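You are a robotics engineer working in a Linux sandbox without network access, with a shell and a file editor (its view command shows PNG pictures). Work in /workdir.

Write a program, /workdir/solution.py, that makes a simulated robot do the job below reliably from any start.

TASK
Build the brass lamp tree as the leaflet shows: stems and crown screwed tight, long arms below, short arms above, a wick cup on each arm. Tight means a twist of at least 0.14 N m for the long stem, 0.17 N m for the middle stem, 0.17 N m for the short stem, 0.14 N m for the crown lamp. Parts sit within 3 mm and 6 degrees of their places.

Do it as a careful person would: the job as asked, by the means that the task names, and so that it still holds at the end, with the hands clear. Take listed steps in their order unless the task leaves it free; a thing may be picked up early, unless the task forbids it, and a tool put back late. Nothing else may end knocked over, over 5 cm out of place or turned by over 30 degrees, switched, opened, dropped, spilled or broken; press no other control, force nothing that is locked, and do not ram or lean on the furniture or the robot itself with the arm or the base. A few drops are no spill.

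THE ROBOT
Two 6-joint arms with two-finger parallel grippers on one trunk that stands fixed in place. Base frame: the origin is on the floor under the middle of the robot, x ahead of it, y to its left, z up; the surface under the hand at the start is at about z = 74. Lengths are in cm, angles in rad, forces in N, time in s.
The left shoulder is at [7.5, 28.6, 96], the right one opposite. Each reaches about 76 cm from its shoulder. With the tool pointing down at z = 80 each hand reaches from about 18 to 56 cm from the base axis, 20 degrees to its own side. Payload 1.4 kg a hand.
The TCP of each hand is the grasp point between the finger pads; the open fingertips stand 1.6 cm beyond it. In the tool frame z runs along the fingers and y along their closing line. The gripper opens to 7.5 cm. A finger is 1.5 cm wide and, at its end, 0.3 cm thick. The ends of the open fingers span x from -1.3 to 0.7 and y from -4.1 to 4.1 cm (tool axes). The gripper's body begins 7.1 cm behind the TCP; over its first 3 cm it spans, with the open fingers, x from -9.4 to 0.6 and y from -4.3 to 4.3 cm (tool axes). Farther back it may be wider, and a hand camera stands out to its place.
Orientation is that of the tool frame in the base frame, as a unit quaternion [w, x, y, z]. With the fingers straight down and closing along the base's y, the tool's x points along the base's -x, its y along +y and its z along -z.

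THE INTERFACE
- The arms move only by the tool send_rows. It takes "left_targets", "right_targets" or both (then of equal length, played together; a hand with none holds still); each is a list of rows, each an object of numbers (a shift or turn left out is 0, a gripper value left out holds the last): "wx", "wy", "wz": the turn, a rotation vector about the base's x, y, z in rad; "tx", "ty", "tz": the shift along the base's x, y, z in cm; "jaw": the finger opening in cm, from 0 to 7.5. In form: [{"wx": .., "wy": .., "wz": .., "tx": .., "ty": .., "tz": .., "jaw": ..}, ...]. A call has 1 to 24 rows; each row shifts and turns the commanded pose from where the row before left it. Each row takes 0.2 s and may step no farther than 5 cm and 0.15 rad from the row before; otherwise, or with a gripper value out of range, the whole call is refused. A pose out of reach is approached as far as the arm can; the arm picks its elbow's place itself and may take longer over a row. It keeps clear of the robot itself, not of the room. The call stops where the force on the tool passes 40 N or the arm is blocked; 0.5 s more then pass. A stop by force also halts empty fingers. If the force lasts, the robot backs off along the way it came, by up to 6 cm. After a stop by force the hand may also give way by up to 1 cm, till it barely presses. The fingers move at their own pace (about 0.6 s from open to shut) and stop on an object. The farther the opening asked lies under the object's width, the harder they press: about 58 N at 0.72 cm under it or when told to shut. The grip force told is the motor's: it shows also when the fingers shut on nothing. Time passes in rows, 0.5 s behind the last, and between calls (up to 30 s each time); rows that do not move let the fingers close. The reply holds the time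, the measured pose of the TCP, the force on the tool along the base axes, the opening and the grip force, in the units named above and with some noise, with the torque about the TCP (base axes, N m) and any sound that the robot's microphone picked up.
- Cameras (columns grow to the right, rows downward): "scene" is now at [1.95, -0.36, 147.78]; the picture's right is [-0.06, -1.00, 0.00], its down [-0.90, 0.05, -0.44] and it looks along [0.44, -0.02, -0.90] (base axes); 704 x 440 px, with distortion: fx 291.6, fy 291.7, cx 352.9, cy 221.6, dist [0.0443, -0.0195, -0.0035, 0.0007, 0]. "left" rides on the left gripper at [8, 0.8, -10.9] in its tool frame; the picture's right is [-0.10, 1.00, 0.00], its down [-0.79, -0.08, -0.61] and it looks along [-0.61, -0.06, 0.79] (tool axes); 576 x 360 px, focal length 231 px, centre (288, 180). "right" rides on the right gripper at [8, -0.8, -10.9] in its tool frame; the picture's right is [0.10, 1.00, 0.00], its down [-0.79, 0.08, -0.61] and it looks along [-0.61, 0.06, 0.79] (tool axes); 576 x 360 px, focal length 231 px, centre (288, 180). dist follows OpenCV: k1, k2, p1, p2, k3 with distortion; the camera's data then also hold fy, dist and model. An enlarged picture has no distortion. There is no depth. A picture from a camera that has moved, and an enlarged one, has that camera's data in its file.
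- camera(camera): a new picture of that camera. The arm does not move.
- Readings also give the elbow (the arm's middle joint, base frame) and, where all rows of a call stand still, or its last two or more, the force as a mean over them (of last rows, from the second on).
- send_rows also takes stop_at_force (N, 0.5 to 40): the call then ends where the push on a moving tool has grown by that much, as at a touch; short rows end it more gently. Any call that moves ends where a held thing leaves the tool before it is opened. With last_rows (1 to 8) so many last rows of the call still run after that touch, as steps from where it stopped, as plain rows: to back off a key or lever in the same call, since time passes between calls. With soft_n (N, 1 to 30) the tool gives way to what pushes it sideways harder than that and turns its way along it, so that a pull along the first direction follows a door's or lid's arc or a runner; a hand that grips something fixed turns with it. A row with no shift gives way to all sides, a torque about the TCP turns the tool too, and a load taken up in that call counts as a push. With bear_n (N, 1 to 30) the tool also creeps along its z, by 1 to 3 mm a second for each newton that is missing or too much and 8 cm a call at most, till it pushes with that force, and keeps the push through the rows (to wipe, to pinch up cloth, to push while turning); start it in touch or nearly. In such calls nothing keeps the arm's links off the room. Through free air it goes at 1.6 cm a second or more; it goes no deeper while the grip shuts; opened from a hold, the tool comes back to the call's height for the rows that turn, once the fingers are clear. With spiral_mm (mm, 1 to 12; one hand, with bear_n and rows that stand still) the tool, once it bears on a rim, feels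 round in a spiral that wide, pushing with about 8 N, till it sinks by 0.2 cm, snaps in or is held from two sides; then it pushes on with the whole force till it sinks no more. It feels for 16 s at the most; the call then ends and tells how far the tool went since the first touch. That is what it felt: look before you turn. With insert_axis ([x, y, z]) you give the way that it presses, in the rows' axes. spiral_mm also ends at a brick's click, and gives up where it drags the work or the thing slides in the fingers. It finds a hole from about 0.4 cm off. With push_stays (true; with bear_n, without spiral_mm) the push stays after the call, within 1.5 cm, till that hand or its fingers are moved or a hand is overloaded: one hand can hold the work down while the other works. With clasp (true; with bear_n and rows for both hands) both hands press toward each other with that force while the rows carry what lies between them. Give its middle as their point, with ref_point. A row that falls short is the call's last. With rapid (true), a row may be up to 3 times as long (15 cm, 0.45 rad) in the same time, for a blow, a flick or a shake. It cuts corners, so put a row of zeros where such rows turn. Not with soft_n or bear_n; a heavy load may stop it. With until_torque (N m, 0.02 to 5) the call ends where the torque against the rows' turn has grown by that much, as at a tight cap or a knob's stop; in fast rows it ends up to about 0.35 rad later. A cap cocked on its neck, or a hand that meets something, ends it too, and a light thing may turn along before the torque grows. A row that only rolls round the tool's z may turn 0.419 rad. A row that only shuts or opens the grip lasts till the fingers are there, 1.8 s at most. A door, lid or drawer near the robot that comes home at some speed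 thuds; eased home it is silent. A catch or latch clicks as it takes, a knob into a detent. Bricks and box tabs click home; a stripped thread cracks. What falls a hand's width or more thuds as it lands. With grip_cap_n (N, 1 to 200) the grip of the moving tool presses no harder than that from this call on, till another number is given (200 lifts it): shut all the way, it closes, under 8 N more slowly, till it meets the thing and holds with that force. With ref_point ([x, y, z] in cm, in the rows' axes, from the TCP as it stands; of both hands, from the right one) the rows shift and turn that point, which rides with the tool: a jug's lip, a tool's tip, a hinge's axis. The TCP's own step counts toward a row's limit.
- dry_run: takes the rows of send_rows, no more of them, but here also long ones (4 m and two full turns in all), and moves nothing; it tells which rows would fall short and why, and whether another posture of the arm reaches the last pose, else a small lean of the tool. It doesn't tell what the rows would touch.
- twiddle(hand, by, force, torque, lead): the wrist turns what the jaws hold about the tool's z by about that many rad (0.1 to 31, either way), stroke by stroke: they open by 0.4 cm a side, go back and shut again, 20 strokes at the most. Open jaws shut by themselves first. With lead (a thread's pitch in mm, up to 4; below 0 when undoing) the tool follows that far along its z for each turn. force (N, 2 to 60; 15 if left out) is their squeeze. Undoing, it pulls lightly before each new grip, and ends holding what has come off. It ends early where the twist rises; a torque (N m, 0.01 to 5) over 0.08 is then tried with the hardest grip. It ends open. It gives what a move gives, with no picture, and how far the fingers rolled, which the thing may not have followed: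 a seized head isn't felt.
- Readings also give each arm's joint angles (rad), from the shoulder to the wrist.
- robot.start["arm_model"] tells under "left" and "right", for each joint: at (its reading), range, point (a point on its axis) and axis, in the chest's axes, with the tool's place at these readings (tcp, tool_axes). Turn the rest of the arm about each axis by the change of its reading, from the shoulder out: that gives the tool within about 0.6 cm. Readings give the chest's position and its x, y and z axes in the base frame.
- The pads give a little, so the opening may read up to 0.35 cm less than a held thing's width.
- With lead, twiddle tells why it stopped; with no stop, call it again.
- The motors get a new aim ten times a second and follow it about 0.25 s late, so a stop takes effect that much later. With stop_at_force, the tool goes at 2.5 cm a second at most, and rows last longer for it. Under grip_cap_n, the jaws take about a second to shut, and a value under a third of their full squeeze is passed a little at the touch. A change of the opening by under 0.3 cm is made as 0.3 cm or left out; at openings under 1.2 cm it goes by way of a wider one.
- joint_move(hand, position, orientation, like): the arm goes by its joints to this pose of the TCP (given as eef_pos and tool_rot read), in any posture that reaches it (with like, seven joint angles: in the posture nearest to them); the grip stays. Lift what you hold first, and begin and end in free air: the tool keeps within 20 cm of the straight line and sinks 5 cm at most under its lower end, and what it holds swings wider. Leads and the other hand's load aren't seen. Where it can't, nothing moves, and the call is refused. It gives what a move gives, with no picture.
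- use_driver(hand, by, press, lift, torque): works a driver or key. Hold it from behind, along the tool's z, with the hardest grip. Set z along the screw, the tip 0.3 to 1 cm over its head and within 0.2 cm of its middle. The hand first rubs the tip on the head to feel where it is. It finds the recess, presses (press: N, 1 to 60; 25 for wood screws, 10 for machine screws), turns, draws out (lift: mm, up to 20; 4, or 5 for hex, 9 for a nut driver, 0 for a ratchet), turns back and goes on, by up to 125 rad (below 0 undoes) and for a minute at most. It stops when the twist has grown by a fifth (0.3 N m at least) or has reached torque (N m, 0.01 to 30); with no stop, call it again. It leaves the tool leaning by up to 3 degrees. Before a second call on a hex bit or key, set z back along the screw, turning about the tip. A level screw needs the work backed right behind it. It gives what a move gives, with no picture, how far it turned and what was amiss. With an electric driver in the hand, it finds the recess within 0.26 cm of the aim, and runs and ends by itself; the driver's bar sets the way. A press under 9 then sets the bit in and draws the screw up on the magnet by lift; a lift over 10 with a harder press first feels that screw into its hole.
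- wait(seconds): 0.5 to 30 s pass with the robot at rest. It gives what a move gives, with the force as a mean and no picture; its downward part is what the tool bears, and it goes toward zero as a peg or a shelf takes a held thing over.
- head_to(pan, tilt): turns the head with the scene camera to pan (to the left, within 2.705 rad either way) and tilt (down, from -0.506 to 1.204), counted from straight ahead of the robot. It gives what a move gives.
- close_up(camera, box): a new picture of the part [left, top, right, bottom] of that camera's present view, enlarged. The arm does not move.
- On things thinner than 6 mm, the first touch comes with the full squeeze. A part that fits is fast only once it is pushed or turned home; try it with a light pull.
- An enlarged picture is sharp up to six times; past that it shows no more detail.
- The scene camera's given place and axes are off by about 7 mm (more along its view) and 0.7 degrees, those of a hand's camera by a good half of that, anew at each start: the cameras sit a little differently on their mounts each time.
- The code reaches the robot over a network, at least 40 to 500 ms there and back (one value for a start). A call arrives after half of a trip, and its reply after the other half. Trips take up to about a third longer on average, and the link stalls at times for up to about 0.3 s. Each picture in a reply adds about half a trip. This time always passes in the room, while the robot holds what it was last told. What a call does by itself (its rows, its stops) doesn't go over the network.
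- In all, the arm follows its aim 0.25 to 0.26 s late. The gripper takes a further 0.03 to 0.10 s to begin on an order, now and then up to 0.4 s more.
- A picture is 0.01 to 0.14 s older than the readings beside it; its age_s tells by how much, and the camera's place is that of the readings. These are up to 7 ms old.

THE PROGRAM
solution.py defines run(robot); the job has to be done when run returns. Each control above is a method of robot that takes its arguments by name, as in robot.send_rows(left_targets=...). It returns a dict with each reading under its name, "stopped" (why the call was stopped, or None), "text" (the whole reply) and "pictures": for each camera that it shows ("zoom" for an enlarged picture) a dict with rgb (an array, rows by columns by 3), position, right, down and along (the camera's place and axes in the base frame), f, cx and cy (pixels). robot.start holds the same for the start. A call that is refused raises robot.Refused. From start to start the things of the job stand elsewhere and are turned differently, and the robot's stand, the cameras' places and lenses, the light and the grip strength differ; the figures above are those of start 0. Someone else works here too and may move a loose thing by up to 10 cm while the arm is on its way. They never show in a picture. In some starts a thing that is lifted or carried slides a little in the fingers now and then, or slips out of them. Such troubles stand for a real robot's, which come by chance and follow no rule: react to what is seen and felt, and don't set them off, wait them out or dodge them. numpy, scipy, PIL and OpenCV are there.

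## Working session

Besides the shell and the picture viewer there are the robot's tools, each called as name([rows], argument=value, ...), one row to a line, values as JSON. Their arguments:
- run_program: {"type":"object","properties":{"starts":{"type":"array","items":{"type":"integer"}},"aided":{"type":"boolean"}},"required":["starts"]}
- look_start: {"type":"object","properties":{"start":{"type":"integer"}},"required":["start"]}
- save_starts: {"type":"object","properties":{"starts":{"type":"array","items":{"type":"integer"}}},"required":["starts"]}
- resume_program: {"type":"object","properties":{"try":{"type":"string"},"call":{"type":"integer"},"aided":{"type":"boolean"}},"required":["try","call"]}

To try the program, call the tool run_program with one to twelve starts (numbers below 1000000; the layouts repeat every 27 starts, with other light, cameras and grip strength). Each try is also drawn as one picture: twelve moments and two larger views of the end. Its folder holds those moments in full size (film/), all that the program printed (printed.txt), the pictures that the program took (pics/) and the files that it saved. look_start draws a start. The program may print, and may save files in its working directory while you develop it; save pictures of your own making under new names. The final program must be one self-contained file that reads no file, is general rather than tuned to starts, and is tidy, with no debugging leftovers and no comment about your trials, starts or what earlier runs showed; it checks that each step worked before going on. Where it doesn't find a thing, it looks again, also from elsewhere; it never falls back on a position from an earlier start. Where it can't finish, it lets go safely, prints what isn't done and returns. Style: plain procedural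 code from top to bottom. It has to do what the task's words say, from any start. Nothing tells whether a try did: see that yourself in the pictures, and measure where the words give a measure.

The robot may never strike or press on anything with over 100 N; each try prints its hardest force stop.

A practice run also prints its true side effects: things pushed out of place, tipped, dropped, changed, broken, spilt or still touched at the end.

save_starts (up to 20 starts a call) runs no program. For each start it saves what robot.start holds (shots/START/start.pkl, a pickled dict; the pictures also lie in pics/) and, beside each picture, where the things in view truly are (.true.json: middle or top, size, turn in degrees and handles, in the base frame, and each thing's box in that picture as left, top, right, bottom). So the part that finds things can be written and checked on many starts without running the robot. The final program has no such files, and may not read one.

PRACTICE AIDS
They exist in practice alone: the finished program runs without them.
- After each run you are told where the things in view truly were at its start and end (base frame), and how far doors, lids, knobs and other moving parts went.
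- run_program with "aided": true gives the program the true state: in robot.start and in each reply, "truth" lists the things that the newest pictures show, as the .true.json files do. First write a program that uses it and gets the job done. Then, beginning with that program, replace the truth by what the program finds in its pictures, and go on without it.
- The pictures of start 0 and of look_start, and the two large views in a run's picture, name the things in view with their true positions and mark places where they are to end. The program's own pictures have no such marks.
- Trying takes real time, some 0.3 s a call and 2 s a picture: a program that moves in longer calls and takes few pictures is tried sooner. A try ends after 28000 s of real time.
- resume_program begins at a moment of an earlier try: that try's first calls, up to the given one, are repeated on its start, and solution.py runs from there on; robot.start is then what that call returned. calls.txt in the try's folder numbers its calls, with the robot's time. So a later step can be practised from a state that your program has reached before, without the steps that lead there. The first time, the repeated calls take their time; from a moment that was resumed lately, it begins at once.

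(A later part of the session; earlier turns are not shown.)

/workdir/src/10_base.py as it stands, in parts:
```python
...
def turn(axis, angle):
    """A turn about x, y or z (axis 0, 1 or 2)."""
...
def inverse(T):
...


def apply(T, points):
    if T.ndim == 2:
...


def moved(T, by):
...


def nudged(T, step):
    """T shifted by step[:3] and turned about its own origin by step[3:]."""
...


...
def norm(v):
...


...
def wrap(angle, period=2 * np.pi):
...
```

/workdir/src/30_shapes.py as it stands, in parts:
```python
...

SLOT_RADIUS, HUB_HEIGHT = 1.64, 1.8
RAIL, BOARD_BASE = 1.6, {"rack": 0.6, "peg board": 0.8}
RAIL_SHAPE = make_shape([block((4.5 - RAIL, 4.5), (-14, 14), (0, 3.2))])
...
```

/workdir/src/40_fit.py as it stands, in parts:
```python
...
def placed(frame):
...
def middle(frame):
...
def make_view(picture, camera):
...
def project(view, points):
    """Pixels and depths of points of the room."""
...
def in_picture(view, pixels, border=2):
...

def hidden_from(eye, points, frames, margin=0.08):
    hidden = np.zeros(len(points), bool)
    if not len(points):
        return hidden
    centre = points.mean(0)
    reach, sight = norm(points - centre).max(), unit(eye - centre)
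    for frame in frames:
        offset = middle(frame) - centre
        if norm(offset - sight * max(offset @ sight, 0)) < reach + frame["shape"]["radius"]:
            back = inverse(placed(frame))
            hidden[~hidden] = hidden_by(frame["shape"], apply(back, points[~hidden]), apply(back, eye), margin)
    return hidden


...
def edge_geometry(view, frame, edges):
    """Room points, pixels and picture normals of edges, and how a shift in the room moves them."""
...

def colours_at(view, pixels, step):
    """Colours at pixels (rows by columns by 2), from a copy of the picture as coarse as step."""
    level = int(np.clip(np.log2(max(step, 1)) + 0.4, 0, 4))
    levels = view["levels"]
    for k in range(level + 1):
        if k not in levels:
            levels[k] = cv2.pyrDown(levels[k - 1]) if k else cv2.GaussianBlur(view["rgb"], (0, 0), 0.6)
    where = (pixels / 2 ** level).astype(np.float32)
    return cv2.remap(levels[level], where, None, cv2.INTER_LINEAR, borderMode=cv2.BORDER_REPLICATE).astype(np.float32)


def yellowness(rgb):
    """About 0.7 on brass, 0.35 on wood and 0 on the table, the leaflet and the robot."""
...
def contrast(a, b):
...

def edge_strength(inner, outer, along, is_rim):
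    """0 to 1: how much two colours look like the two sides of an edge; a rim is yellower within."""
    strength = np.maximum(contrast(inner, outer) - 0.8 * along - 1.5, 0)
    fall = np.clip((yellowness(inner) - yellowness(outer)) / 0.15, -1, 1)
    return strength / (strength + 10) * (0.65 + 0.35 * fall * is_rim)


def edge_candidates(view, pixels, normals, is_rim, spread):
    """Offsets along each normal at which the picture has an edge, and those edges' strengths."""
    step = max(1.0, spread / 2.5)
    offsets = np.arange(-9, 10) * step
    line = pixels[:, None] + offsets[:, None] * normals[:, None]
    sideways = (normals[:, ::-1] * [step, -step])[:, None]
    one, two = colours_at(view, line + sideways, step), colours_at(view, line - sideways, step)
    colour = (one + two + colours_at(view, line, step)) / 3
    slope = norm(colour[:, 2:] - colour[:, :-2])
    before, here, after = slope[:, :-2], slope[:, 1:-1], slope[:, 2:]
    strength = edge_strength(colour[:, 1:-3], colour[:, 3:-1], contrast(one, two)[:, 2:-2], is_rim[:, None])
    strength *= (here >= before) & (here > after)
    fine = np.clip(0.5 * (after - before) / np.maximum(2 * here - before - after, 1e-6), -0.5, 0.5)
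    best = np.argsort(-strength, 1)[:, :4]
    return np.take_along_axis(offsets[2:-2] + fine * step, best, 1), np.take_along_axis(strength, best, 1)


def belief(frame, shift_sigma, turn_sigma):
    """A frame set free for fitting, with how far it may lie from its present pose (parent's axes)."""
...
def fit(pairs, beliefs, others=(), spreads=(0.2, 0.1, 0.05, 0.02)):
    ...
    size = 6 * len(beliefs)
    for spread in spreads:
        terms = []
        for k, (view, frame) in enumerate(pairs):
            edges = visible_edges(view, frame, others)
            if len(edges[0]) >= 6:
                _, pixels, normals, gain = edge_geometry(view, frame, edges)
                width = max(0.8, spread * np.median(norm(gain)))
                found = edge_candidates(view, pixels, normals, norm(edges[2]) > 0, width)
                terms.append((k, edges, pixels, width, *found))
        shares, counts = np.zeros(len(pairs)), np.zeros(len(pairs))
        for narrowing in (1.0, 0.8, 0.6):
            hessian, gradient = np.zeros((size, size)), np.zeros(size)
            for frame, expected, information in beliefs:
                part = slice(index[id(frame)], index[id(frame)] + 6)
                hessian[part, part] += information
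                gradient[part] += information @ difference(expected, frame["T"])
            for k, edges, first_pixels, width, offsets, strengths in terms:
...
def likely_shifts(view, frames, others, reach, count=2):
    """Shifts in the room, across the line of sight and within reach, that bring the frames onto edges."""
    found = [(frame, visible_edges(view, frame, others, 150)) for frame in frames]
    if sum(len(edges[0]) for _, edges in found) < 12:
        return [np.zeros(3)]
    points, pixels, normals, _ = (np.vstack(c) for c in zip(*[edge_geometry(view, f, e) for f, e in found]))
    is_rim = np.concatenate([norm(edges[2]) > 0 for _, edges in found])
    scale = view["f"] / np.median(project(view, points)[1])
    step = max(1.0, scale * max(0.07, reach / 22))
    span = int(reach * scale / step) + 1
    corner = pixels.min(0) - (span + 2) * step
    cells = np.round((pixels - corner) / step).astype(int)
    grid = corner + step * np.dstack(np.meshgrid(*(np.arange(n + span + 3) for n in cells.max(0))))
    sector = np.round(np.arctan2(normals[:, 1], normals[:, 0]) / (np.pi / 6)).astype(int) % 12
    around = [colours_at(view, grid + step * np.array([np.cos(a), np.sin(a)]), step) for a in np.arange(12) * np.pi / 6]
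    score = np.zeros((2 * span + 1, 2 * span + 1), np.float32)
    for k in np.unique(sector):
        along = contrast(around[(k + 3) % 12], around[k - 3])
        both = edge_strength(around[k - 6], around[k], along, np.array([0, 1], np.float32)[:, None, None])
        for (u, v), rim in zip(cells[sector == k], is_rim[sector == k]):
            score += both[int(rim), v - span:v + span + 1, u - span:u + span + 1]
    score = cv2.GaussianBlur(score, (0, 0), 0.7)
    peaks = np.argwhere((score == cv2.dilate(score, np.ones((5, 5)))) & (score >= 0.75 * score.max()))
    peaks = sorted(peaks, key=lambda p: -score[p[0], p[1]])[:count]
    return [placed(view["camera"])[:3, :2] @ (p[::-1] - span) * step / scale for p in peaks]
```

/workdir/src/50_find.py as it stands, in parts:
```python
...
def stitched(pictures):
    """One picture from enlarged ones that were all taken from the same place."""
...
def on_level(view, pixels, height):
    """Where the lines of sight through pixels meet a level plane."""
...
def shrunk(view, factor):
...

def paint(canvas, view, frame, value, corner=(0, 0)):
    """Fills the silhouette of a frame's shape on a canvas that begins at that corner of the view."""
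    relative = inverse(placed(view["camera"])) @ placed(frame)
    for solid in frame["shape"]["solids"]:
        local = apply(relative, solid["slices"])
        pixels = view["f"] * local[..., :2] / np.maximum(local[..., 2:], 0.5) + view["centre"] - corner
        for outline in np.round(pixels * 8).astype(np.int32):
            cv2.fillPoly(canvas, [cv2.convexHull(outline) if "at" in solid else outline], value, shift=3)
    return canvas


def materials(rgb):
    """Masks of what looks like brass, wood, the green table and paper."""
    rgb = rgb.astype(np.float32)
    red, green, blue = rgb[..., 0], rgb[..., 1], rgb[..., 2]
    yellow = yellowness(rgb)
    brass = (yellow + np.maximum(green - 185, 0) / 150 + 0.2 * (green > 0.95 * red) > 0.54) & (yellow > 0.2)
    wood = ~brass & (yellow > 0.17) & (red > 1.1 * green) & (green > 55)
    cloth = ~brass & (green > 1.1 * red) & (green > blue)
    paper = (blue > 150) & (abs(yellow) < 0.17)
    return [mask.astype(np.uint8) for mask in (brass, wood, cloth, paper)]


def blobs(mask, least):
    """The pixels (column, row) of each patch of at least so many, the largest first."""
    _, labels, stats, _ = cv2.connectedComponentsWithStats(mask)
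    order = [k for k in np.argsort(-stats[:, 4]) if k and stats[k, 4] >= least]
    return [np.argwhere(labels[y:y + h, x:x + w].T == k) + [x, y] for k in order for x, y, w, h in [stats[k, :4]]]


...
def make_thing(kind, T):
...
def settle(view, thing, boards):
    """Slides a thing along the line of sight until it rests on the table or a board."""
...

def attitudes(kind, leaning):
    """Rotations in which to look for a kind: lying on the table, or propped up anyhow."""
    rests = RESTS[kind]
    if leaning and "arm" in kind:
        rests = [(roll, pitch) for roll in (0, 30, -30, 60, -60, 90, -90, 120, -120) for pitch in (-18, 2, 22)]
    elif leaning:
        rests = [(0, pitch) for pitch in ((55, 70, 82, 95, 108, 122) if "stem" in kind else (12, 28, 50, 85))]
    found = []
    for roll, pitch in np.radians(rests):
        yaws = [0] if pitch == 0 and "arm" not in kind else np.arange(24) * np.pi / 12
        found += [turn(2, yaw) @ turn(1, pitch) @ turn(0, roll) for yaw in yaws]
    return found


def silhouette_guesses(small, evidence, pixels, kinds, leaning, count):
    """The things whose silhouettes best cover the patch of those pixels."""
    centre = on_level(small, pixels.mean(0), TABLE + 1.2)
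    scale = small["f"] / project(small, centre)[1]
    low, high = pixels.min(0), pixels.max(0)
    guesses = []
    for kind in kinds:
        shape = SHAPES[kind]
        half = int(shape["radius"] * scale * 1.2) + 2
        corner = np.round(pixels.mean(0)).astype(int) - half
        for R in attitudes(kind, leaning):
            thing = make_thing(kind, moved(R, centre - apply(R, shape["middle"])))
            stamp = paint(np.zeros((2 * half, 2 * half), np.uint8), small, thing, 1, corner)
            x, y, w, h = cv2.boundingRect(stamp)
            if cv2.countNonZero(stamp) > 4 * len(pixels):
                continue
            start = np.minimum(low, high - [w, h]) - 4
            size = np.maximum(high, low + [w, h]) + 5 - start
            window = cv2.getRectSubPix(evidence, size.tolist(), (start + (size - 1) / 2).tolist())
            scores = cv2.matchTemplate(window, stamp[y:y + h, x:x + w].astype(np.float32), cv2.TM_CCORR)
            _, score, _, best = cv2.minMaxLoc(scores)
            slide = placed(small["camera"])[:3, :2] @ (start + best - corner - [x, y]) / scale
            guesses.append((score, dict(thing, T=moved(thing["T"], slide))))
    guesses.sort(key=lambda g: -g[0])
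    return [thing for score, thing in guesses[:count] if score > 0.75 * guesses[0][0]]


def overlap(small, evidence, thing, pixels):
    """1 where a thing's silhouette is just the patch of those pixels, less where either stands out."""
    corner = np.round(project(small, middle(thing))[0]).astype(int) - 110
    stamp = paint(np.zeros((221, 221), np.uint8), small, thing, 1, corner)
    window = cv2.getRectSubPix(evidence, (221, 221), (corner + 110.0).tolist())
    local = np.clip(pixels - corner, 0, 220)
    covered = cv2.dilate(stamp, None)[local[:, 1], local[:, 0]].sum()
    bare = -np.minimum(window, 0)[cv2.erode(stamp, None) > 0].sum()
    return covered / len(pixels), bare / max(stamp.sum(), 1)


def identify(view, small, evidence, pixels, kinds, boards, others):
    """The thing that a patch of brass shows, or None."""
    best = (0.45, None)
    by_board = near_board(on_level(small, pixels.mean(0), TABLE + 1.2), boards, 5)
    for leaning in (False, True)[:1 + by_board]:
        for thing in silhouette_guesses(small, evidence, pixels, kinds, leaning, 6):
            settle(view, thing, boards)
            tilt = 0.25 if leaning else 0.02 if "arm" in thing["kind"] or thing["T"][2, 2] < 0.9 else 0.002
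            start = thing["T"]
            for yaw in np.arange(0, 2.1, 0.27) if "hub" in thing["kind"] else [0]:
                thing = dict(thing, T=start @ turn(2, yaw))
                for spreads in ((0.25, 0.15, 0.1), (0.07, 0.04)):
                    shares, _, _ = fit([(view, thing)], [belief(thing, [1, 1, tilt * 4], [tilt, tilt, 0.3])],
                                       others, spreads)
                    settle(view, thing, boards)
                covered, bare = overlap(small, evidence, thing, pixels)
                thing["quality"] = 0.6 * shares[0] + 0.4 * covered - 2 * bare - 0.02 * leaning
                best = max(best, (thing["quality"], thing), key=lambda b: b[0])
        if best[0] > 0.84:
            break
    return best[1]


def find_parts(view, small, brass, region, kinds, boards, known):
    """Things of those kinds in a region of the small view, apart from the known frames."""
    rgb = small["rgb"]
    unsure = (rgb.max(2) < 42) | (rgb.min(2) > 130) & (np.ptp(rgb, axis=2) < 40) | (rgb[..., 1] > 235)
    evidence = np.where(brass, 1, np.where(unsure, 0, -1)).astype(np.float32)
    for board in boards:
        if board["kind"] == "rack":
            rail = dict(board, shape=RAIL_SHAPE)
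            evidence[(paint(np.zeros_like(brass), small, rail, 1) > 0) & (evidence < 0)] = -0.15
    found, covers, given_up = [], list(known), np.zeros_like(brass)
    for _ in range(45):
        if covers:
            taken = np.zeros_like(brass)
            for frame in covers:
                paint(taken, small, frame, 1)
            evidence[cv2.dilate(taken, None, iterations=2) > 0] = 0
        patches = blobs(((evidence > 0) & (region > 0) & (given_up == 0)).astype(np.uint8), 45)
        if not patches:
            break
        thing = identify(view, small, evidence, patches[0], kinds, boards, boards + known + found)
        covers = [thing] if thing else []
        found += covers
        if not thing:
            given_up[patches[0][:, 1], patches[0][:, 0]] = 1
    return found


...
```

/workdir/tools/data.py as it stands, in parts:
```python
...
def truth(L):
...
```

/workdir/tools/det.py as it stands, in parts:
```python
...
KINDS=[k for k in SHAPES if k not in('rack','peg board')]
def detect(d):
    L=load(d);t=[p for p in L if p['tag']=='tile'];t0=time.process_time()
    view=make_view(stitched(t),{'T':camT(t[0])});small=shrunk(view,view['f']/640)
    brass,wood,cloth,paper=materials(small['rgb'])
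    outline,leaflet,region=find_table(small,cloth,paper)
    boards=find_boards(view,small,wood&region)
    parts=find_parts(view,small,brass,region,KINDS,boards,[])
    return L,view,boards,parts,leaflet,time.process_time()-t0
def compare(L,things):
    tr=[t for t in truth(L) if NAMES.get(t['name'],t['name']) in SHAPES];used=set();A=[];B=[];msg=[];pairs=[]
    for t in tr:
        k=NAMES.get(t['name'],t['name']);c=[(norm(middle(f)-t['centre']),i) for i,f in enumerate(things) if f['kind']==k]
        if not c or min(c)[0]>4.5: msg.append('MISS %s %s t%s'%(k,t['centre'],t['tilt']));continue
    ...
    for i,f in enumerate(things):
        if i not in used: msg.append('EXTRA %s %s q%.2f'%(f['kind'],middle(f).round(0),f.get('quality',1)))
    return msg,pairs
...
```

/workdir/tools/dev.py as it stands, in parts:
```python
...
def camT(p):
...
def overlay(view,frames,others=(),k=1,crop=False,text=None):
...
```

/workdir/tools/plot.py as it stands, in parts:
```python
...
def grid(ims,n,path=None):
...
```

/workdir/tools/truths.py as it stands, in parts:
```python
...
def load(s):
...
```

View /workdir/pics/m.png

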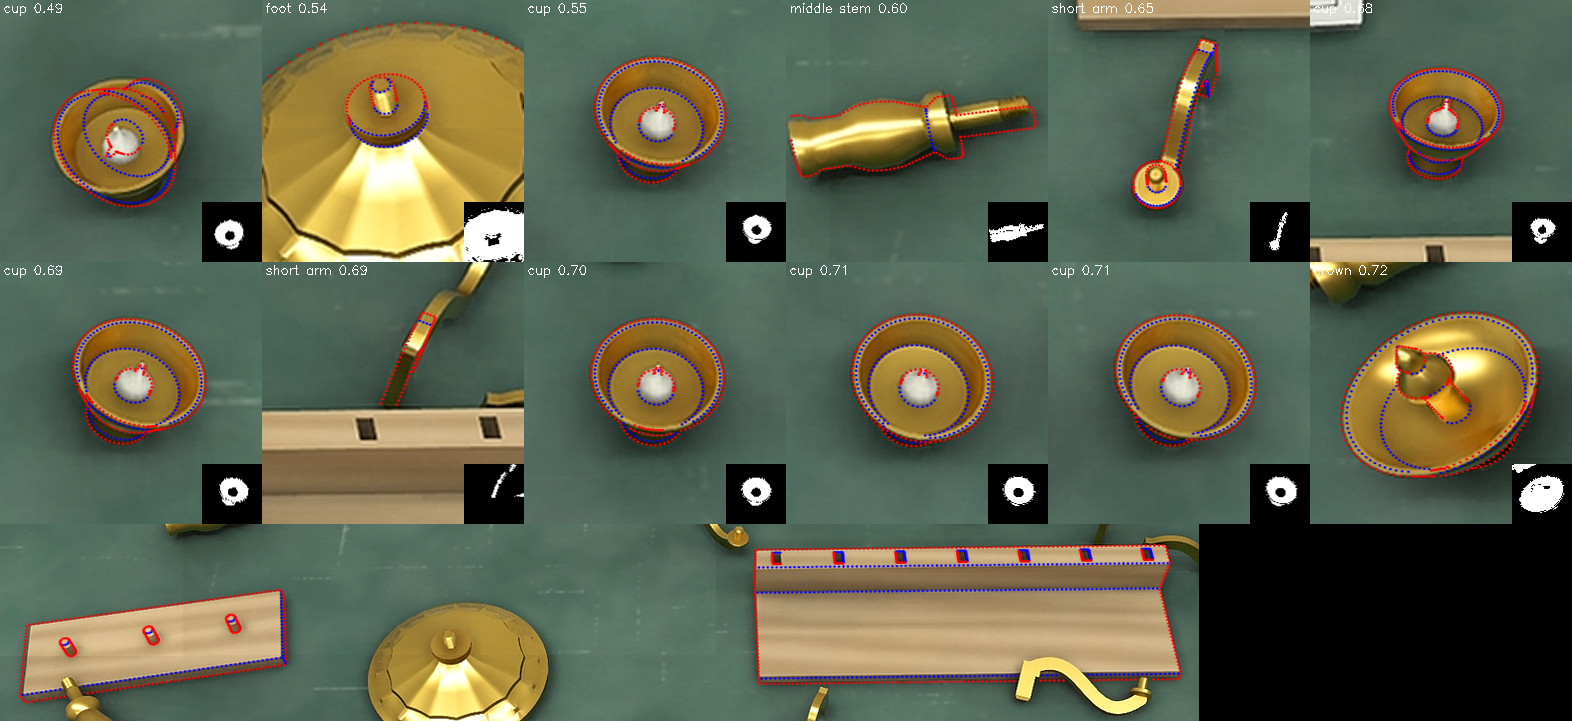

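```bash
cd /workdir && python - <<'E'
s=open('src/50_find.py').read()
i=s.index('def paint(');j=s.index('def materials(')
paint=s[i:j];s=s[:i]+s[j:]
i=s.index('def materials(');j=s.index('def blobs(')
s=s[:i]+'''def materials(rgb):
    """Masks of what looks like brass, wood, the green table and paper."""
    rgb = rgb.astype(np.float32)
    red, green, blue = rgb[..., 0], rgb[..., 1], rgb[..., 2]
    yellow = yellowness(rgb)
    brass = (yellow + np.maximum(green - 185, 0) / 150 + 0.2 * (green > 0.95 * red) > 0.54) & (yellow > 0.2)
    wood = ~brass & (yellow > 0.17) & (red > green) & (green > 45)
    cloth = ~brass & (green > 1.1 * red) & (green > blue)
    paper = (blue > 150) & (abs(yellow) < 0.17)
    return [mask.astype(np.uint8) for mask in (brass, wood, cloth, paper)]


'''+s[j:]
s=s.replace('''def attitudes(kind, leaning):
    """Rotations in which to look for a kind: lying on the table, or propped up anyhow."""''','''def attitudes(kind, leaning):
    """Rests and rotations in which to look for a kind: lying on the table, or propped up anyhow."""''')
s=s.replace('''    for roll, pitch in np.radians(rests):
''','''    for rest, (roll, pitch) in enumerate(np.radians(rests)):
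''').replace("found += [turn(2, yaw) @ turn(1, pitch) @ turn(0, roll) for yaw in yaws]","found += [(rest, turn(2, yaw) @ turn(1, pitch) @ turn(0, roll)) for yaw in yaws]")
s=s.replace("for R in attitudes(kind, leaning):","for rest, R in attitudes(kind, leaning):")
s=s.replace('''guesses.append((score, dict(thing, T=moved(thing["T"], slide))))
    guesses.sort(key=lambda g: -g[0])
    return [thing for score, thing in guesses[:count] if score > 0.75 * guesses[0][0]]''','''guesses.append((score, (kind, rest), dict(thing, T=moved(thing["T"], slide))))
    guesses = sorted(guesses, key=lambda g: -g[0])[:80]
    varied = [g for k, g in enumerate(guesses) if sum(better[1] == g[1] for better in guesses[:k]) < 2]
    return [thing for score, _, thing in varied[:count] if score > 0.8 * guesses[0][0]]''')
s=s.replace('''def find_parts(view, small, brass, region, kinds, boards, known):
    """Things of those kinds in a region of the small view, apart from the known frames."""
    rgb = small["rgb"]
    unsure = (rgb.max(2) < 42) | (rgb.min(2) > 130) & (np.ptp(rgb, axis=2) < 40) | (rgb[..., 1] > 235)
    evidence = np.where(brass, 1, np.where(unsure, 0, -1)).astype(np.float32)
    for board in boards:
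        if board["kind"] == "rack":
            rail = dict(board, shape=RAIL_SHAPE)
            evidence[(paint(np.zeros_like(brass), small, rail, 1) > 0) & (evidence < 0)] = -0.15
    found, covers, given_up = [], list(known), np.zeros_like(brass)
    for _ in range(45):
        if covers:
            taken = np.zeros_like(brass)
''','''def brass_evidence(small, boards):
    """1 where the view shows a part, -1 where it shows none, about 0 where the rail could hide one."""
    brass, wood, _, _ = materials(small["rgb"])
    wooden, rail = np.zeros_like(brass), np.zeros_like(brass)
    for board in boards:
        paint(wooden, small, board, 1)
        if board["kind"] == "rack":
            paint(rail, small, dict(board, shape=RAIL_SHAPE), 1)
    brass |= wood & cv2.dilate(brass, None, iterations=4) & (1 - cv2.dilate(wooden, None, iterations=2))
    _, labels, stats, _ = cv2.connectedComponentsWithStats(1 - brass, connectivity=4)
    return np.where(brass | (stats[labels, 4] < 110), 1, np.where(rail, -0.15, -1)).astype(np.float32)


def find_parts(view, small, region, kinds, boards, known):
    """Things of those kinds in a region of the small view, apart from the known frames."""
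    evidence = brass_evidence(small, boards)
    found, covers, given_up = [], list(known), np.zeros_like(region)
    for _ in range(45):
        if covers:
            taken = np.zeros_like(region)
''')
open('src/50_find.py','w').write(s)
s=open('src/40_fit.py').read()
s=s.replace('def hidden_from(',paint+'def hidden_from(')
s=s.replace('''def colours_at(''','''def against_background(view, frame, edges, pixels, normals, others):
    """Which edges have something other than brass behind them."""
    cell = 0.07 * view["f"] / project(view, middle(frame))[1]
    beyond = pixels / cell + 2 * normals
    corner = beyond.min(0) - 1
    canvas = np.zeros((beyond.max(0) - corner + 2).astype(int)[::-1], np.uint8)
    coarse = dict(view, f=view["f"] / cell, centre=view["centre"] / cell)
    for thing in [frame] + [o for o in others if o is not frame and norm(middle(o) - middle(frame)) < 12]:
        if thing.get("kind") in KIT:
            paint(canvas, coarse, thing, 1, corner)
    column, line = np.round(beyond - corner).astype(int).T
    return (norm(edges[2]) > 0) & (canvas[line, column] == 0) & (frame.get("kind") in KIT)


def colours_at(''')
s=s.replace('''def edge_strength(inner, outer, along, is_rim):
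    """0 to 1: how much two colours look like the two sides of an edge; a rim is yellower within."""
    strength = np.maximum(contrast(inner, outer) - 0.8 * along - 1.5, 0)
    fall = np.clip((yellowness(inner) - yellowness(outer)) / 0.15, -1, 1)
    return strength / (strength + 10) * (0.65 + 0.35 * fall * is_rim)
''','''def edge_strength(inner, outer, beyond, along, is_rim):
    """0 to 1: how much colours look like the sides of an edge; a rim is yellow within, but not beyond."""
    strength = np.maximum(contrast(inner, outer) - 0.8 * along - 1.5, 0)
    fall = np.clip((yellowness(inner) - yellowness(outer)) / 0.2 + 0.4, 0, 1)
    plain = np.clip((0.55 - yellowness(beyond)) / 0.15, 0, 1)
    return strength / (strength + 8) * np.where(is_rim, 0.2 + 0.8 * fall * plain, np.float32(0.75))
''')
s=s.replace('''    strength = edge_strength(colour[:, 1:-3], colour[:, 3:-1], contrast(one, two)[:, 2:-2], is_rim[:, None])
''','''    along = contrast(one, two)[:, 2:-2]
    strength = edge_strength(colour[:, 1:-3], colour[:, 3:-1], colour[:, 4:], along, is_rim[:, None])
''')
s=s.replace('''                found = edge_candidates(view, pixels, normals, norm(edges[2]) > 0, width)
                terms.append((k, edges, pixels, width, *found))''','''                is_rim = against_background(view, frame, edges, pixels, normals, others)
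                terms.append((k, edges, pixels, width, *edge_candidates(view, pixels, normals, is_rim, width)))''')
s=s.replace('''    if sum(len(edges[0]) for _, edges in found) < 12:
        return [np.zeros(3)]
    points, pixels, normals, _ = (np.vstack(c) for c in zip(*[edge_geometry(view, f, e) for f, e in found]))
    is_rim = np.concatenate([norm(edges[2]) > 0 for _, edges in found])
''','''    found = [(frame, edges, *edge_geometry(view, frame, edges)) for frame, edges in found if len(edges[0]) >= 6]
    if not found:
        return [np.zeros(3)]
    points, pixels, normals = (np.vstack([f[k] for f in found]) for k in (2, 3, 4))
    is_rim = np.concatenate([against_background(view, *f[:2], *f[3:5], others) for f in found])
''')
s=s.replace("both = edge_strength(around[k - 6], around[k], along, np.array([0, 1], np.float32)[:, None, None])","both = edge_strength(around[k - 6], around[k], around[k], along, np.array([False, True])[:, None, None])")
open('src/40_fit.py','w').write(s)
s=open('src/30_shapes.py').read()
s=s.replace('''SLOT_RADIUS, HUB_HEIGHT =''','''KIT = {"foot": 1, "long stem": 1, "middle stem": 1, "short stem": 1, "four-slot hub": 1, "three-slot hub": 1,
       "long arm": 4, "short arm": 3, "crown": 1, "cup": 7}
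SLOT_RADIUS, HUB_HEIGHT =''')
open('src/30_shapes.py','w').write(s)
E
sed -i 's/find_parts(view,small,brass,region/find_parts(view,small,region/' tools/det.py
(timeout 500 python tools/det.py runs/006_* runs/007_start{1,2,3,4,6} > /tmp/o1 2>&1 &  timeout 500 python tools/det.py runs/007_start{7,8,9,10,11,12,13} > /tmp/o2 2>&1; wait); cat /tmp/o1 /tmp/o2
```

```text
runs/006_start0 2 21 7.4s medq 0.85 [ 73. -15.  73.  27.]
    EXTRA rack [ 58. -29.  76.] q1.00
    EXTRA peg board [59. 26. 75.] q1.00
    EXTRA crown [36. 44. 77.] q0.77
    EXTRA long stem [42. 28. 75.] q0.84
    EXTRA middle stem [50. 17. 75.] q0.74
    EXTRA short stem [37. 34. 75.] q0.80
runs/006_start5 2 21 8.5s medq 0.88 [ 69. -28.  67.  14.]
    cup [36.8, -33.7, 75.4] err [ 0. -0. -0.] tilt 0/0 q0.65
    EXTRA rack [ 52. -27.  76.] q1.00
    EXTRA peg board [49. 24. 75.] q1.00
    EXTRA crown [31. 26. 77.] q0.78
    EXTRA cup [32.  5. 75.] q0.89
    EXTRA long stem [59.  1. 75.] q0.81
    EXTRA middle stem [60. -6. 75.] q0.85
    EXTRA short stem [49. 15. 76.] q0.85
runs/007_start1 2 22 6.6s medq 0.86 [ 76. -15.  76.  16.]
    short arm [33.5, -24.7, 75.2] err [ 0. -0.  0.] tilt 16/15 q0.54
    EXTRA rack [ 58. -33.  76.] q1.00
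    EXTRA peg board [59. 19. 75.] q1.00
    EXTRA cup [ 80. -18.  75.] q0.48
runs/007_start2 2 21 7.1s medq 0.85 [ 77. -17.  77.  26.]
    MISS four-slot hub [54.7, 9.8, 74.9] t0
    foot [42.1, 27.8, 76.4] err [-0. -0.  0.] tilt 0/0 q0.54
    EXTRA crown [54. 11. 76.] q0.77
runs/007_start3 2 21 9.3s medq 0.86 [ 67. -13.  69.  29.]
    foot [40.3, 9.7, 76.4] err [ 0. -0.  0.] tilt 0/0 q0.66
runs/007_start4 2 21 7.8s medq 0.85 [ 74. -19.  67.  22.]
    MISS long arm [53.7, -21.6, 75.9] t2
    foot [43.4, -5.0, 76.4] err [-0.1 -0.   0. ] tilt 0/0 q0.69
    long arm [67.0, -27.4, 75.4] err [-0.7  0.3  0.8] tilt 91/6 q0.76
    EXTRA short stem [35. 12. 75.] q0.82
    EXTRA short arm [ 55. -22.  76.] q0.82
runs/007_start6 2 21 7.7s medq 0.86 [ 71. -33.  69.   9.]
    long arm [31.2, -8.6, 75.4] err [-0.2  0.1 -0.2] tilt 177/6 q0.69
    cup [41.3, -26.5, 75.4] err [ 0.  0. -0.] tilt 0/0 q0.67
runs/007_start7 2 21 7.2s medq 0.86 [ 82. -26.  80.  17.]
    EXTRA rack [ 62. -32.  76.] q1.00
    EXTRA peg board [65. 20. 75.] q1.00
runs/007_start8 2 21 7.2s medq 0.86 [ 75. -21.  73.  21.]
    EXTRA long stem [39.  2. 75.] q0.79
runs/007_start9 2 22 6.5s medq 0.82 [ 76. -18.  75.  24.]
    MISS long arm [52.3, -8.3, 75.9] t2
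    long arm [68.8, 12.8, 75.4] err [ 0.  0. -0.] tilt 6/6 q0.69
    EXTRA short arm [53. -9. 76.] q0.72
    EXTRA short arm [50. -8. 76.] q0.69
runs/007_start10 2 21 7.6s medq 0.84 [ 73. -39.  72.   4.]
    MISS long arm [63.4, -24.4, 75.4] t6
    MISS three-slot hub [33.6, 11.9, 74.9] t0
    foot [41.1, -6.6, 76.4] err [ 0. -0. -0.] tilt 0/0 q0.62
    long arm [37.2, -48.4, 75.4] err [-0. -0. -0.] tilt 5/6 q0.66
    EXTRA four-slot hub [34. 12. 75.] q0.75
    EXTRA short arm [ 67. -25.  76.] q0.51
runs/007_start11 2 21 8.5s medq 0.84 [ 69. -18.  70.  23.]
    foot [46.2, 5.5, 76.4] err [-0.   0.1 -0. ] tilt 0/0 q0.57
    EXTRA short stem [30.  0. 75.] q0.73
runs/007_start12 2 21 9.4s medq 0.85 [ 81. -17.  79.  25.]
    foot [58.7, 17.1, 76.4] err [-0.  0.  0.] tilt 0/0 q0.69
runs/007_start13 2 21 7.0s medq 0.86 [ 76. -21.  75.  22.]
    foot [48.7, 3.7, 76.4] err [-0. -0. -0.] tilt 0/0 q0.68
    short arm [55.2, -27.5, 75.4] err [-0.2  0.1  0.3] tilt 93/94 q0.84
    cup [79.0, -34.3, 75.4] err [-0. -0.  0.] tilt 0/0 q0.66
```

```bash
cd /workdir && cat >> tools/det.py <<'E'
def fails(ds,qmin=.6):
    ims=[]
    for d in ds:
        L,view,boards,parts,leaflet,dt=detect(d);small=shrunk(view,view['f']/640);ev=brass_evidence(small,boards)
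        msg,pairs=compare(L,boards+parts);pts=[]
        for m in msg:
            if m.startswith('EXTRA'): continue
            if m.startswith('MISS') or float(m[-4:])<qmin or abs(eval(m.split('tilt ')[1].split()[0].replace('/','-')))>6: pts.append(eval(m[m.index('['):m.index(']')+1]))
        for c3 in pts:
            p=min(parts,key=lambda p:norm(middle(p)-c3));c3=np.array(c3)+np.median([middle(a)-b['centre'] for a,b in pairs],0)
            c=project(view,c3)[0];v=dict(view,rgb=cv2.getRectSubPix(view['rgb'],(171,171),c.round().tolist()),centre=view['centre']-c.round()+85)
            ims.append(overlay(v,parts,boards+parts,k=1.5,text='%s %s %.2f'%(d[-7:],p['kind'],p['quality'])))
            m=cv2.getRectSubPix(ev*127+128,(76,76),project(small,c3)[0].tolist());ims[-1][-76:,-76:]=m[...,None]
    grid(ims,6,'/workdir/pics/m.png')
E
timeout 500 python -c "
exec(open('tools/det.py').read());fails(['runs/007_start%d'%k for k in (1,2,4,6,9,10)])"
```

```text
(no output)
```

View /workdir/pics/m.png

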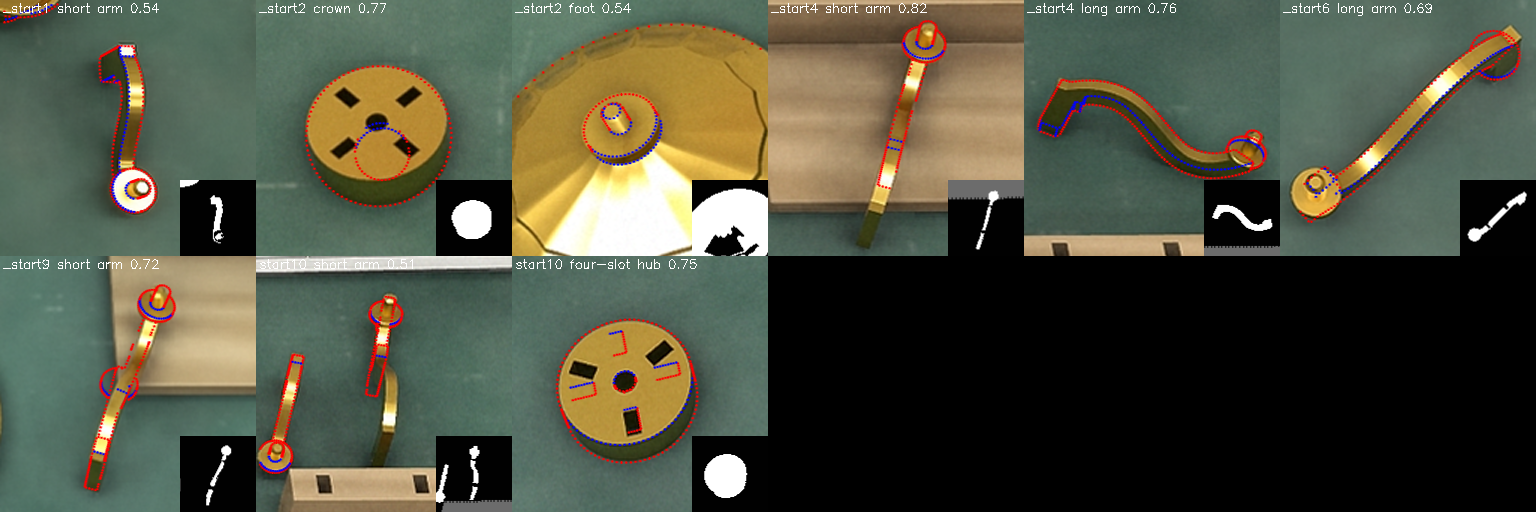

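```bash
cd /workdir && python - <<'E'
s=open('src/50_find.py').read()
s=s.replace("""> 0.54) & (yellow > 0.2)
""","""> 0.54) & (yellow > 0.2)
    brass |= (red > 243) & (green > 238)
""")
i=s.index('def silhouette_guesses(');j=s.index('def overlap(')
s=s[:i]+'''def best_cover(small, evidence, pixels, kind, R):
    """How well a kind, turned by R, can cover the patch of those pixels, and the thing that does so."""
    shape, centre = SHAPES[kind], on_level(small, pixels.mean(0), TABLE + 1.2)
    scale = small["f"] / project(small, centre)[1]
    half = int(shape["radius"] * scale * 1.2) + 2
    corner = np.round(pixels.mean(0)).astype(int) - half
    thing = make_thing(kind, moved(R, centre - apply(R, shape["middle"])))
    stamp = paint(np.zeros((2 * half, 2 * half), np.uint8), small, thing, 1, corner)
    x, y, w, h = cv2.boundingRect(stamp)
    start = np.minimum(pixels.min(0), pixels.max(0) - [w, h]) - 4
    size = np.maximum(pixels.max(0), pixels.min(0) + [w, h]) + 5 - start
    window = cv2.getRectSubPix(evidence, size.tolist(), (start + (size - 1) / 2).tolist())
    scores = cv2.matchTemplate(window, stamp[y:y + h, x:x + w].astype(np.float32), cv2.TM_CCORR)
    _, score, _, best = cv2.minMaxLoc(scores)
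    slide = placed(small["camera"])[:3, :2] @ (start + best - corner - [x, y]) / scale
    return score / len(pixels), dict(thing, T=moved(thing["T"], slide))


def silhouette_guesses(small, evidence, pixels, kinds, leaning):
    """A few different things whose silhouettes cover the patch well."""
    soft, rough, hopeless = cv2.GaussianBlur(evidence, (0, 0), 1.0), [], set()
    for kind in kinds:
        for rest, R in attitudes(kind, leaning):
            if kind not in hopeless:
                score = best_cover(small, soft, pixels, kind, R)[0]
                rough.append((score, (kind, rest), R))
                hopeless |= {kind} if score < -1.2 else set()
    rough = sorted(rough, key=lambda g: -g[0])[:150]
    varied = [g for k, g in enumerate(rough) if sum(better[1] == g[1] for better in rough[:k]) < 2][:14]
    guesses = [max((best_cover(small, evidence, pixels, kind, turn(2, yaw) @ R) for yaw in (-0.09, 0, 0.09)),
                   key=lambda g: g[0]) for _, (kind, _), R in varied]
    guesses.sort(key=lambda g: oddness(g[1]) - g[0])
    return [thing for score, thing in guesses[:6] if score > guesses[0][0] - 0.2]


def oddness(thing):
    """A small handicap for a thing that has fallen over."""
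    return 0.07 * (thing["T"][2, 2] < (-0.6 if "arm" in thing["kind"] or "stem" in thing["kind"] else 0.9))


'''+s[j:]
s=s.replace("- 2 * bare - 0.02 * leaning","- 2 * bare - 0.02 * leaning - oddness(thing)")
open('src/50_find.py','w').write(s)
s=open('tools/det.py').read()
s=s.replace("if i not in used: msg","if i not in used and sum(g['kind']==f['kind'] for g in things)!=KIT.get(f['kind'],1): msg")
open('tools/det.py','w').write(s)
E
(timeout 500 python tools/det.py runs/006_* runs/007_start{1,2,3,4,6} > /tmp/o1 2>&1 &  timeout 500 python tools/det.py runs/007_start{7,8,9,10,11,12,13} > /tmp/o2 2>&1; wait); cat /tmp/o1 /tmp/o2
```

```text
Traceback (most recent call last):
  File "/workdir/tools/det.py", line 28, in <module>
    L,view,boards,parts,leaflet,dt=detect(d)
                                   ~~~~~~^^^
  File "/workdir/tools/det.py", line 10, in detect
    parts=find_parts(view,small,region,KINDS,boards,[])
  File "/workdir/src/50_find.py", line 216, in find_parts
    thing = identify(view, small, evidence, patches[0], kinds, boards, boards + known + found)
  File "/workdir/src/50_find.py", line 172, in identify
    for thing in silhouette_guesses(small, evidence, pixels, kinds, leaning, 6):
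                 ~~~~~~~~~~~~~~~~~~^^^^^^^^^^^^^^^^^^^^^^^^^^^^^^^^^^^^^^^^^^^^
TypeError: silhouette_guesses() takes 5 positional arguments but 6 were given
Traceback (most recent call last):
  File "/workdir/tools/det.py", line 28, in <module>
    L,view,boards,parts,leaflet,dt=detect(d)
                                   ~~~~~~^^^
  File "/workdir/tools/det.py", line 10, in detect
    parts=find_parts(view,small,region,KINDS,boards,[])
  File "/workdir/src/50_find.py", line 216, in find_parts
    thing = identify(view, small, evidence, patches[0], kinds, boards, boards + known + found)
  File "/workdir/src/50_find.py", line 172, in identify
    for thing in silhouette_guesses(small, evidence, pixels, kinds, leaning, 6):
                 ~~~~~~~~~~~~~~~~~~^^^^^^^^^^^^^^^^^^^^^^^^^^^^^^^^^^^^^^^^^^^^
TypeError: silhouette_guesses() takes 5 positional arguments but 6 were given
```

```bash
cd /workdir && sed -i 's/kinds, leaning, 6)/kinds, leaning)/' src/50_find.py
cat > tools/detall.sh <<'E'
cd /workdir; D=($(ls -d runs/00[67]_* runs/011_* runs/012_* 2>/dev/null)); n=$((${#D[@]}/2))
(timeout 560 python tools/det.py ${D[@]:0:n} > /tmp/o1 2>&1 &  timeout 560 python tools/det.py ${D[@]:n} > /tmp/o2 2>&1; wait); cat /tmp/o1 /tmp/o2
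E
bash tools/detall.sh
```

```text
runs/006_start0 2 21 7.5s medq 0.85 [ 73. -15.  73.  27.]
runs/006_start5 2 21 9.6s medq 0.87 [ 69. -28.  67.  14.]
    cup [36.8, -33.7, 75.4] err [ 0. -0. -0.] tilt 0/0 q0.65
runs/007_start1 2 21 7.1s medq 0.86 [ 76. -15.  76.  16.]
    MISS long arm [68.2, -13.6, 75.4] t6
    EXTRA short arm [ 68. -15.  75.] q0.62
runs/007_start10 2 20 8.2s medq 0.84 [ 73. -39.  72.   4.]
    MISS long arm [37.2, -48.4, 75.4] t6
    MISS three-slot hub [33.6, 11.9, 74.9] t0
    short arm [61.8, -43.7, 75.2] err [ 0.6 -0.4 -0.2] tilt 7/15 q0.80
    EXTRA four-slot hub [34. 12. 75.] q0.75
runs/007_start11 2 21 9.1s medq 0.84 [ 69. -18.  70.  23.]
runs/007_start12 2 21 8.8s medq 0.85 [ 81. -17.  79.  25.]
    MISS long arm [73.5, -29.9, 75.4] t6
    foot [58.7, 17.1, 76.4] err [-0.  0. -0.] tilt 0/0 q0.68
    short stem [50.2, 51.0, 75.1] err [ 0.1  0.3 -0.2] tilt 84/87 q0.83
    EXTRA short arm [ 76. -31.  75.] q0.48
runs/007_start13 2 21 7.6s medq 0.86 [ 76. -21.  75.  22.]
    short arm [55.2, -27.5, 75.4] err [-0.2  0.1  0.3] tilt 93/94 q0.85
    cup [79.0, -34.3, 75.4] err [-0. -0.  0.] tilt 0/0 q0.66
runs/007_start2 2 21 7.4s medq 0.86 [ 77. -17.  77.  26.]
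runs/007_start3 2 21 10.0s medq 0.87 [ 67. -13.  69.  29.]
runs/007_start4 2 22 8.4s medq 0.87 [ 74. -19.  67.  22.]
    long arm [53.7, -21.6, 75.9] err [-0.8  0.2 -0.3] tilt 8/2 q0.47
    EXTRA short arm [ 54. -22.  77.] q0.75
runs/007_start6 2 21 8.4s medq 0.87 [ 71. -33.  69.   9.]
runs/007_start7 2 20 7.6s medq 0.86 [ 82. -26.  80.  17.]
    MISS long arm [71.5, -45.5, 75.4] t6
runs/007_start8 2 21 8.2s medq 0.86 [ 75. -21.  73.  21.]
    short arm [53.8, -20.2, 75.1] err [-0.2  0.1  0.2] tilt 85/77 q0.83
runs/007_start9 2 21 6.9s medq 0.84 [ 76. -18.  75.  24.]
    MISS long arm [41.1, -25.8, 75.4] t6
    MISS long arm [52.3, -8.3, 75.9] t2
    EXTRA short arm [52. -9. 77.] q0.58
    EXTRA short arm [50. -8. 75.] q0.64
```

```bash
cd /workdir && sed -i 's/if score < -1.2 else/if score < -3.5 else/' src/50_find.py && cat > /tmp/a.py <<'E'
exec(open('/workdir/tools/det.py').read())
L=load('runs/007_start10');t=[p for p in L if p['tag']=='tile']
view=make_view(stitched(t),{'T':camT(t[0])});small=shrunk(view,view['f']/640)
ev=brass_evidence(small,[]);c=project(small,np.array([33.6,11.9,74.9]))[0]
px=min(blobs((ev>0).astype('u1'),45),key=lambda p:norm(p.mean(0)-c))
for k in KINDS: print(k,best_cover(small,ev,px,k,np.eye(4))[0])
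for g in silhouette_guesses(small,ev,px,KINDS,False): print(g['kind'],g['T'][2,2])
for k in KINDS[4:6]:
    f=identify(view,small,ev,px,[k],[],[]);print(k,f['quality'],f['T'][:3,3],overlap(small,ev,f,px))
E
timeout 100 python /tmp/a.py
```

```text
foot -2.6689326988443236
long stem 0.5010197144799456
middle stem 0.42420122365737595
short stem 0.32155000750180573
four-slot hub 0.9102651257647859
three-slot hub 0.9435757987763427
long arm 0.09177430319510536
short arm 0.1991842284160435
crown 0.9129843643779741
cup 0.5547246770904147
three-slot hub 1.0
crown 1.0
four-slot hub 1.0
crown -0.7071067811865475
crown -0.7071067811865475
crown 0.5446390350150271
four-slot hub 0.7462061635638938 [34.302 12.3   74.002] (np.float64(1.0), np.float64(0.009457755359394703))
three-slot hub 0.7230362741186958 [34.2   12.216 74.003] (np.float64(0.9796057104010877), np.float64(-0.0))
```

```bash
cd /workdir && python - <<'E'
s=open('src/50_find.py').read()
i=s.index('            start = thing["T"]\n');j=s.index('        if best[0] > 0.84')
s=s[:i]+'''            for spreads in ((0.25, 0.15, 0.1), (0.07, 0.04)):
                if "hub" in thing["kind"]:
                    turn_to_slots([view], thing, others)
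                shares, _, _ = fit([(view, thing)], [belief(thing, [1, 1, tilt * 4], [tilt, tilt, 0.3])], others, spreads)
                settle(view, thing, boards)
            covered, bare = overlap(small, evidence, thing, pixels)
            thing["quality"] = 0.6 * shares[0] + 0.4 * covered - 2 * bare - 0.02 * leaning - oddness(thing)
            best = max(best, (thing["quality"], thing), key=lambda b: b[0])
'''+s[j:]
s=s.replace('''def identify(''','''def turn_to_slots(views, hub, others):
    """Turns a hub about its axis until its slots lie on the dark places of its face."""
    angles = np.arange(120) * np.pi / 60
    period = 120 // SLOTS[hub["kind"]]
    darkness = np.zeros(120)
    for view in views:
        eye = placed(view["camera"])[:3, 3]
        face = HUB_HEIGHT * (apply(inverse(placed(hub)), eye)[2] > 0)
        ring = apply(placed(hub) @ turn(2, angles), [(SLOT_RADIUS + d, 0, face) for d in (-0.2, 0, 0.2)])
        pixels = project(view, ring)[0]
        covered = hidden_from(eye, ring.reshape(-1, 3), [o for o in others if o is not hub]).reshape(120, 3)
        seen = in_picture(view, pixels) & ~covered
        if seen.sum() > 30:
            red = colours_at(view, pixels, 1)[..., 0]
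            darkness += np.sum(seen * np.clip(0.55 - red / (np.percentile(red[seen], 70) + 1), -0.15, 0.3), 1)
    folded = darkness.reshape(-1, period).sum(0)
    best = np.argmax(sum(np.roll(folded, k) * (5 - abs(k)) for k in range(-4, 5)))
    hub["T"] = hub["T"] @ turn(2, wrap(angles[best], angles[period]))


def identify(''')
open('src/50_find.py','w').write(s)
s=open('src/30_shapes.py').read()
s=s.replace('''SLOT_RADIUS, HUB_HEIGHT =''','''SLOTS = {"four-slot hub": 4, "three-slot hub": 3}
SLOT_RADIUS, HUB_HEIGHT =''')
open('src/30_shapes.py','w').write(s)
E
bash tools/detall.sh
```

```text
runs/006_start0 2 21 6.8s medq 0.85 [ 73. -15.  73.  27.]
runs/006_start5 2 21 9.1s medq 0.87 [ 69. -28.  67.  14.]
    cup [36.8, -33.7, 75.4] err [ 0. -0. -0.] tilt 0/0 q0.65
runs/007_start1 2 21 6.8s medq 0.86 [ 76. -15.  76.  16.]
runs/007_start10 2 21 7.7s medq 0.85 [ 73. -39.  72.   4.]
    MISS three-slot hub [33.6, 11.9, 74.9] t0
    EXTRA four-slot hub [34. 12. 75.] q0.75
runs/007_start11 2 21 9.0s medq 0.84 [ 69. -18.  70.  23.]
runs/007_start12 2 21 9.9s medq 0.85 [ 81. -17.  79.  25.]
    foot [58.7, 17.1, 76.4] err [-0.  0.  0.] tilt 0/0 q0.68
    short stem [50.2, 51.0, 75.1] err [ 0.1  0.3 -0.2] tilt 84/87 q0.83
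runs/007_start13 2 21 6.9s medq 0.86 [ 76. -21.  75.  22.]
    short arm [55.2, -27.5, 75.4] err [-0.2  0.1  0.3] tilt 93/94 q0.85
    cup [79.0, -34.3, 75.4] err [-0. -0.  0.] tilt 0/0 q0.66
runs/007_start2 2 21 6.6s medq 0.86 [ 77. -17.  77.  26.]
runs/007_start3 2 21 9.0s medq 0.87 [ 67. -13.  69.  29.]
runs/007_start4 2 21 7.6s medq 0.87 [ 74. -19.  67.  22.]
runs/007_start6 2 21 6.9s medq 0.87 [ 71. -33.  69.   9.]
runs/007_start7 2 21 6.3s medq 0.87 [ 82. -26.  80.  17.]
runs/007_start8 2 21 7.7s medq 0.86 [ 75. -21.  73.  21.]
    short arm [53.8, -20.2, 75.1] err [-0.2  0.1  0.2] tilt 85/77 q0.83
runs/007_start9 2 21 7.6s medq 0.84 [ 76. -18.  75.  24.]
```

```bash
cd /workdir && cat >> /tmp/a.py <<'E'
c=project(view,middle(f))[0];v=dict(view,rgb=cv2.getRectSubPix(view['rgb'],(141,141),c.round().tolist()),centre=view['centre']-c.round()+70)
cv2.imwrite('pics/m.png',overlay(v,[f],[],k=4))
E
timeout 100 python /tmp/a.py | tail -2
```

```text
four-slot hub 0.7460999683481994 [34.302 12.3   74.002] (np.float64(1.0), np.float64(0.009457755359394703))
three-slot hub 0.7229174234512249 [34.198 12.222 74.003] (np.float64(0.9850441876274643), np.float64(0.0007204610951008645))
```

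View /workdir/pics/m.png

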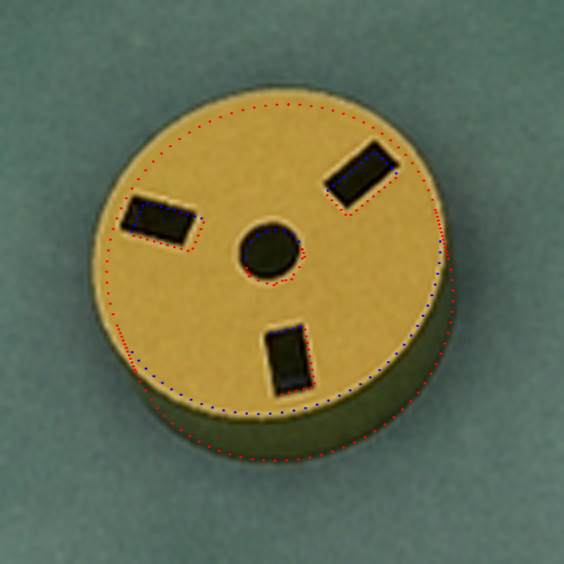

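```bash
cd /workdir && cat > tools/cache.py <<'E'
exec(open('/workdir/tools/det.py').read())
os.makedirs('/workdir/cache',exist_ok=True)
for d in sys.argv[1:]:
    L,view,boards,parts,leaflet,dt=detect(d);msg,pairs=compare(L,boards+parts)
    cam=view['camera'];T0=cam['T'].copy()
    px=np.array([project(view,middle(f))[0] for f,t in pairs]);P=np.array([t['centre'] for f,t in pairs])
    from scipy.optimize import least_squares
    def res(x): cam['T']=nudged(T0,x);return (project(view,P)[0]-px).ravel()
    s=least_squares(res,np.zeros(6),loss='soft_l1');res(s.x)
    print(d,'cam err (cam axes)',(s.x[:3]@T0[:3,:3]).round(2),np.degrees(s.x[3:]@T0[:3,:3]).round(2),'rms px %.1f'%s.fun.std(),[t['size'] for t in truth(L) if 'three' in t['name']])
E
timeout 300 python tools/cache.py runs/007_start{10,1,2,3,4,6} & timeout 300 python tools/cache.py runs/007_start{7,8,9,11,12,13}; wait
```

```text
runs/007_start10 cam err (cam axes) [ 0.13 -0.33  0.83] [-0.79  0.13  0.08] rms px 0.8 [[4.8, 4.8, 1.8]]
runs/007_start1 cam err (cam axes) [ 0.35  0.48 -0.29] [-0.09 -0.74 -0.16] rms px 0.8 [[4.8, 4.8, 1.8]]
runs/007_start2 cam err (cam axes) [-0.21  1.01  0.76] [0.42 0.86 0.8 ] rms px 0.8 [[4.8, 4.8, 1.8]]
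runs/007_start3 cam err (cam axes) [ 0.51  0.85 -1.06] [-0.23  0.06 -0.57] rms px 0.7 [[4.8, 4.8, 1.8]]
runs/007_start4 cam err (cam axes) [-0.31  1.06  0.17] [ 0.6   0.29 -0.36] rms px 0.8 [[4.8, 4.8, 1.8]]
runs/007_start6 cam err (cam axes) [-0.34 -0.09  0.43] [ 0.66 -0.34  0.48] rms px 0.8 [[4.8, 4.8, 1.8]]
runs/007_start7 cam err (cam axes) [-0.37 -0.26 -0.35] [-0.54 -0.1  -0.51] rms px 0.6 [[4.8, 4.8, 1.8]]
runs/007_start8 cam err (cam axes) [ 0.17  0.33 -0.95] [ 0.17  0.06 -0.07] rms px 0.7 [[4.8, 4.8, 1.8]]
runs/007_start9 cam err (cam axes) [-0.39 -0.13  1.34] [ 0.49 -0.07  0.03] rms px 0.7 [[4.8, 4.8, 1.8]]
runs/007_start11 cam err (cam axes) [-0.17 -0.46 -1.05] [ 0.29  0.37 -0.93] rms px 1.1 [[4.8, 4.8, 1.8]]
runs/007_start12 cam err (cam axes) [-0.05  0.67 -0.85] [ 0.1  -0.43  0.67] rms px 0.8 [[4.8, 4.8, 1.8]]
runs/007_start13 cam err (cam axes) [-0.36 -0.04 -0.33] [-0.24  0.21 -0.43] rms px 0.8 [[4.8, 4.8, 1.8]]
```

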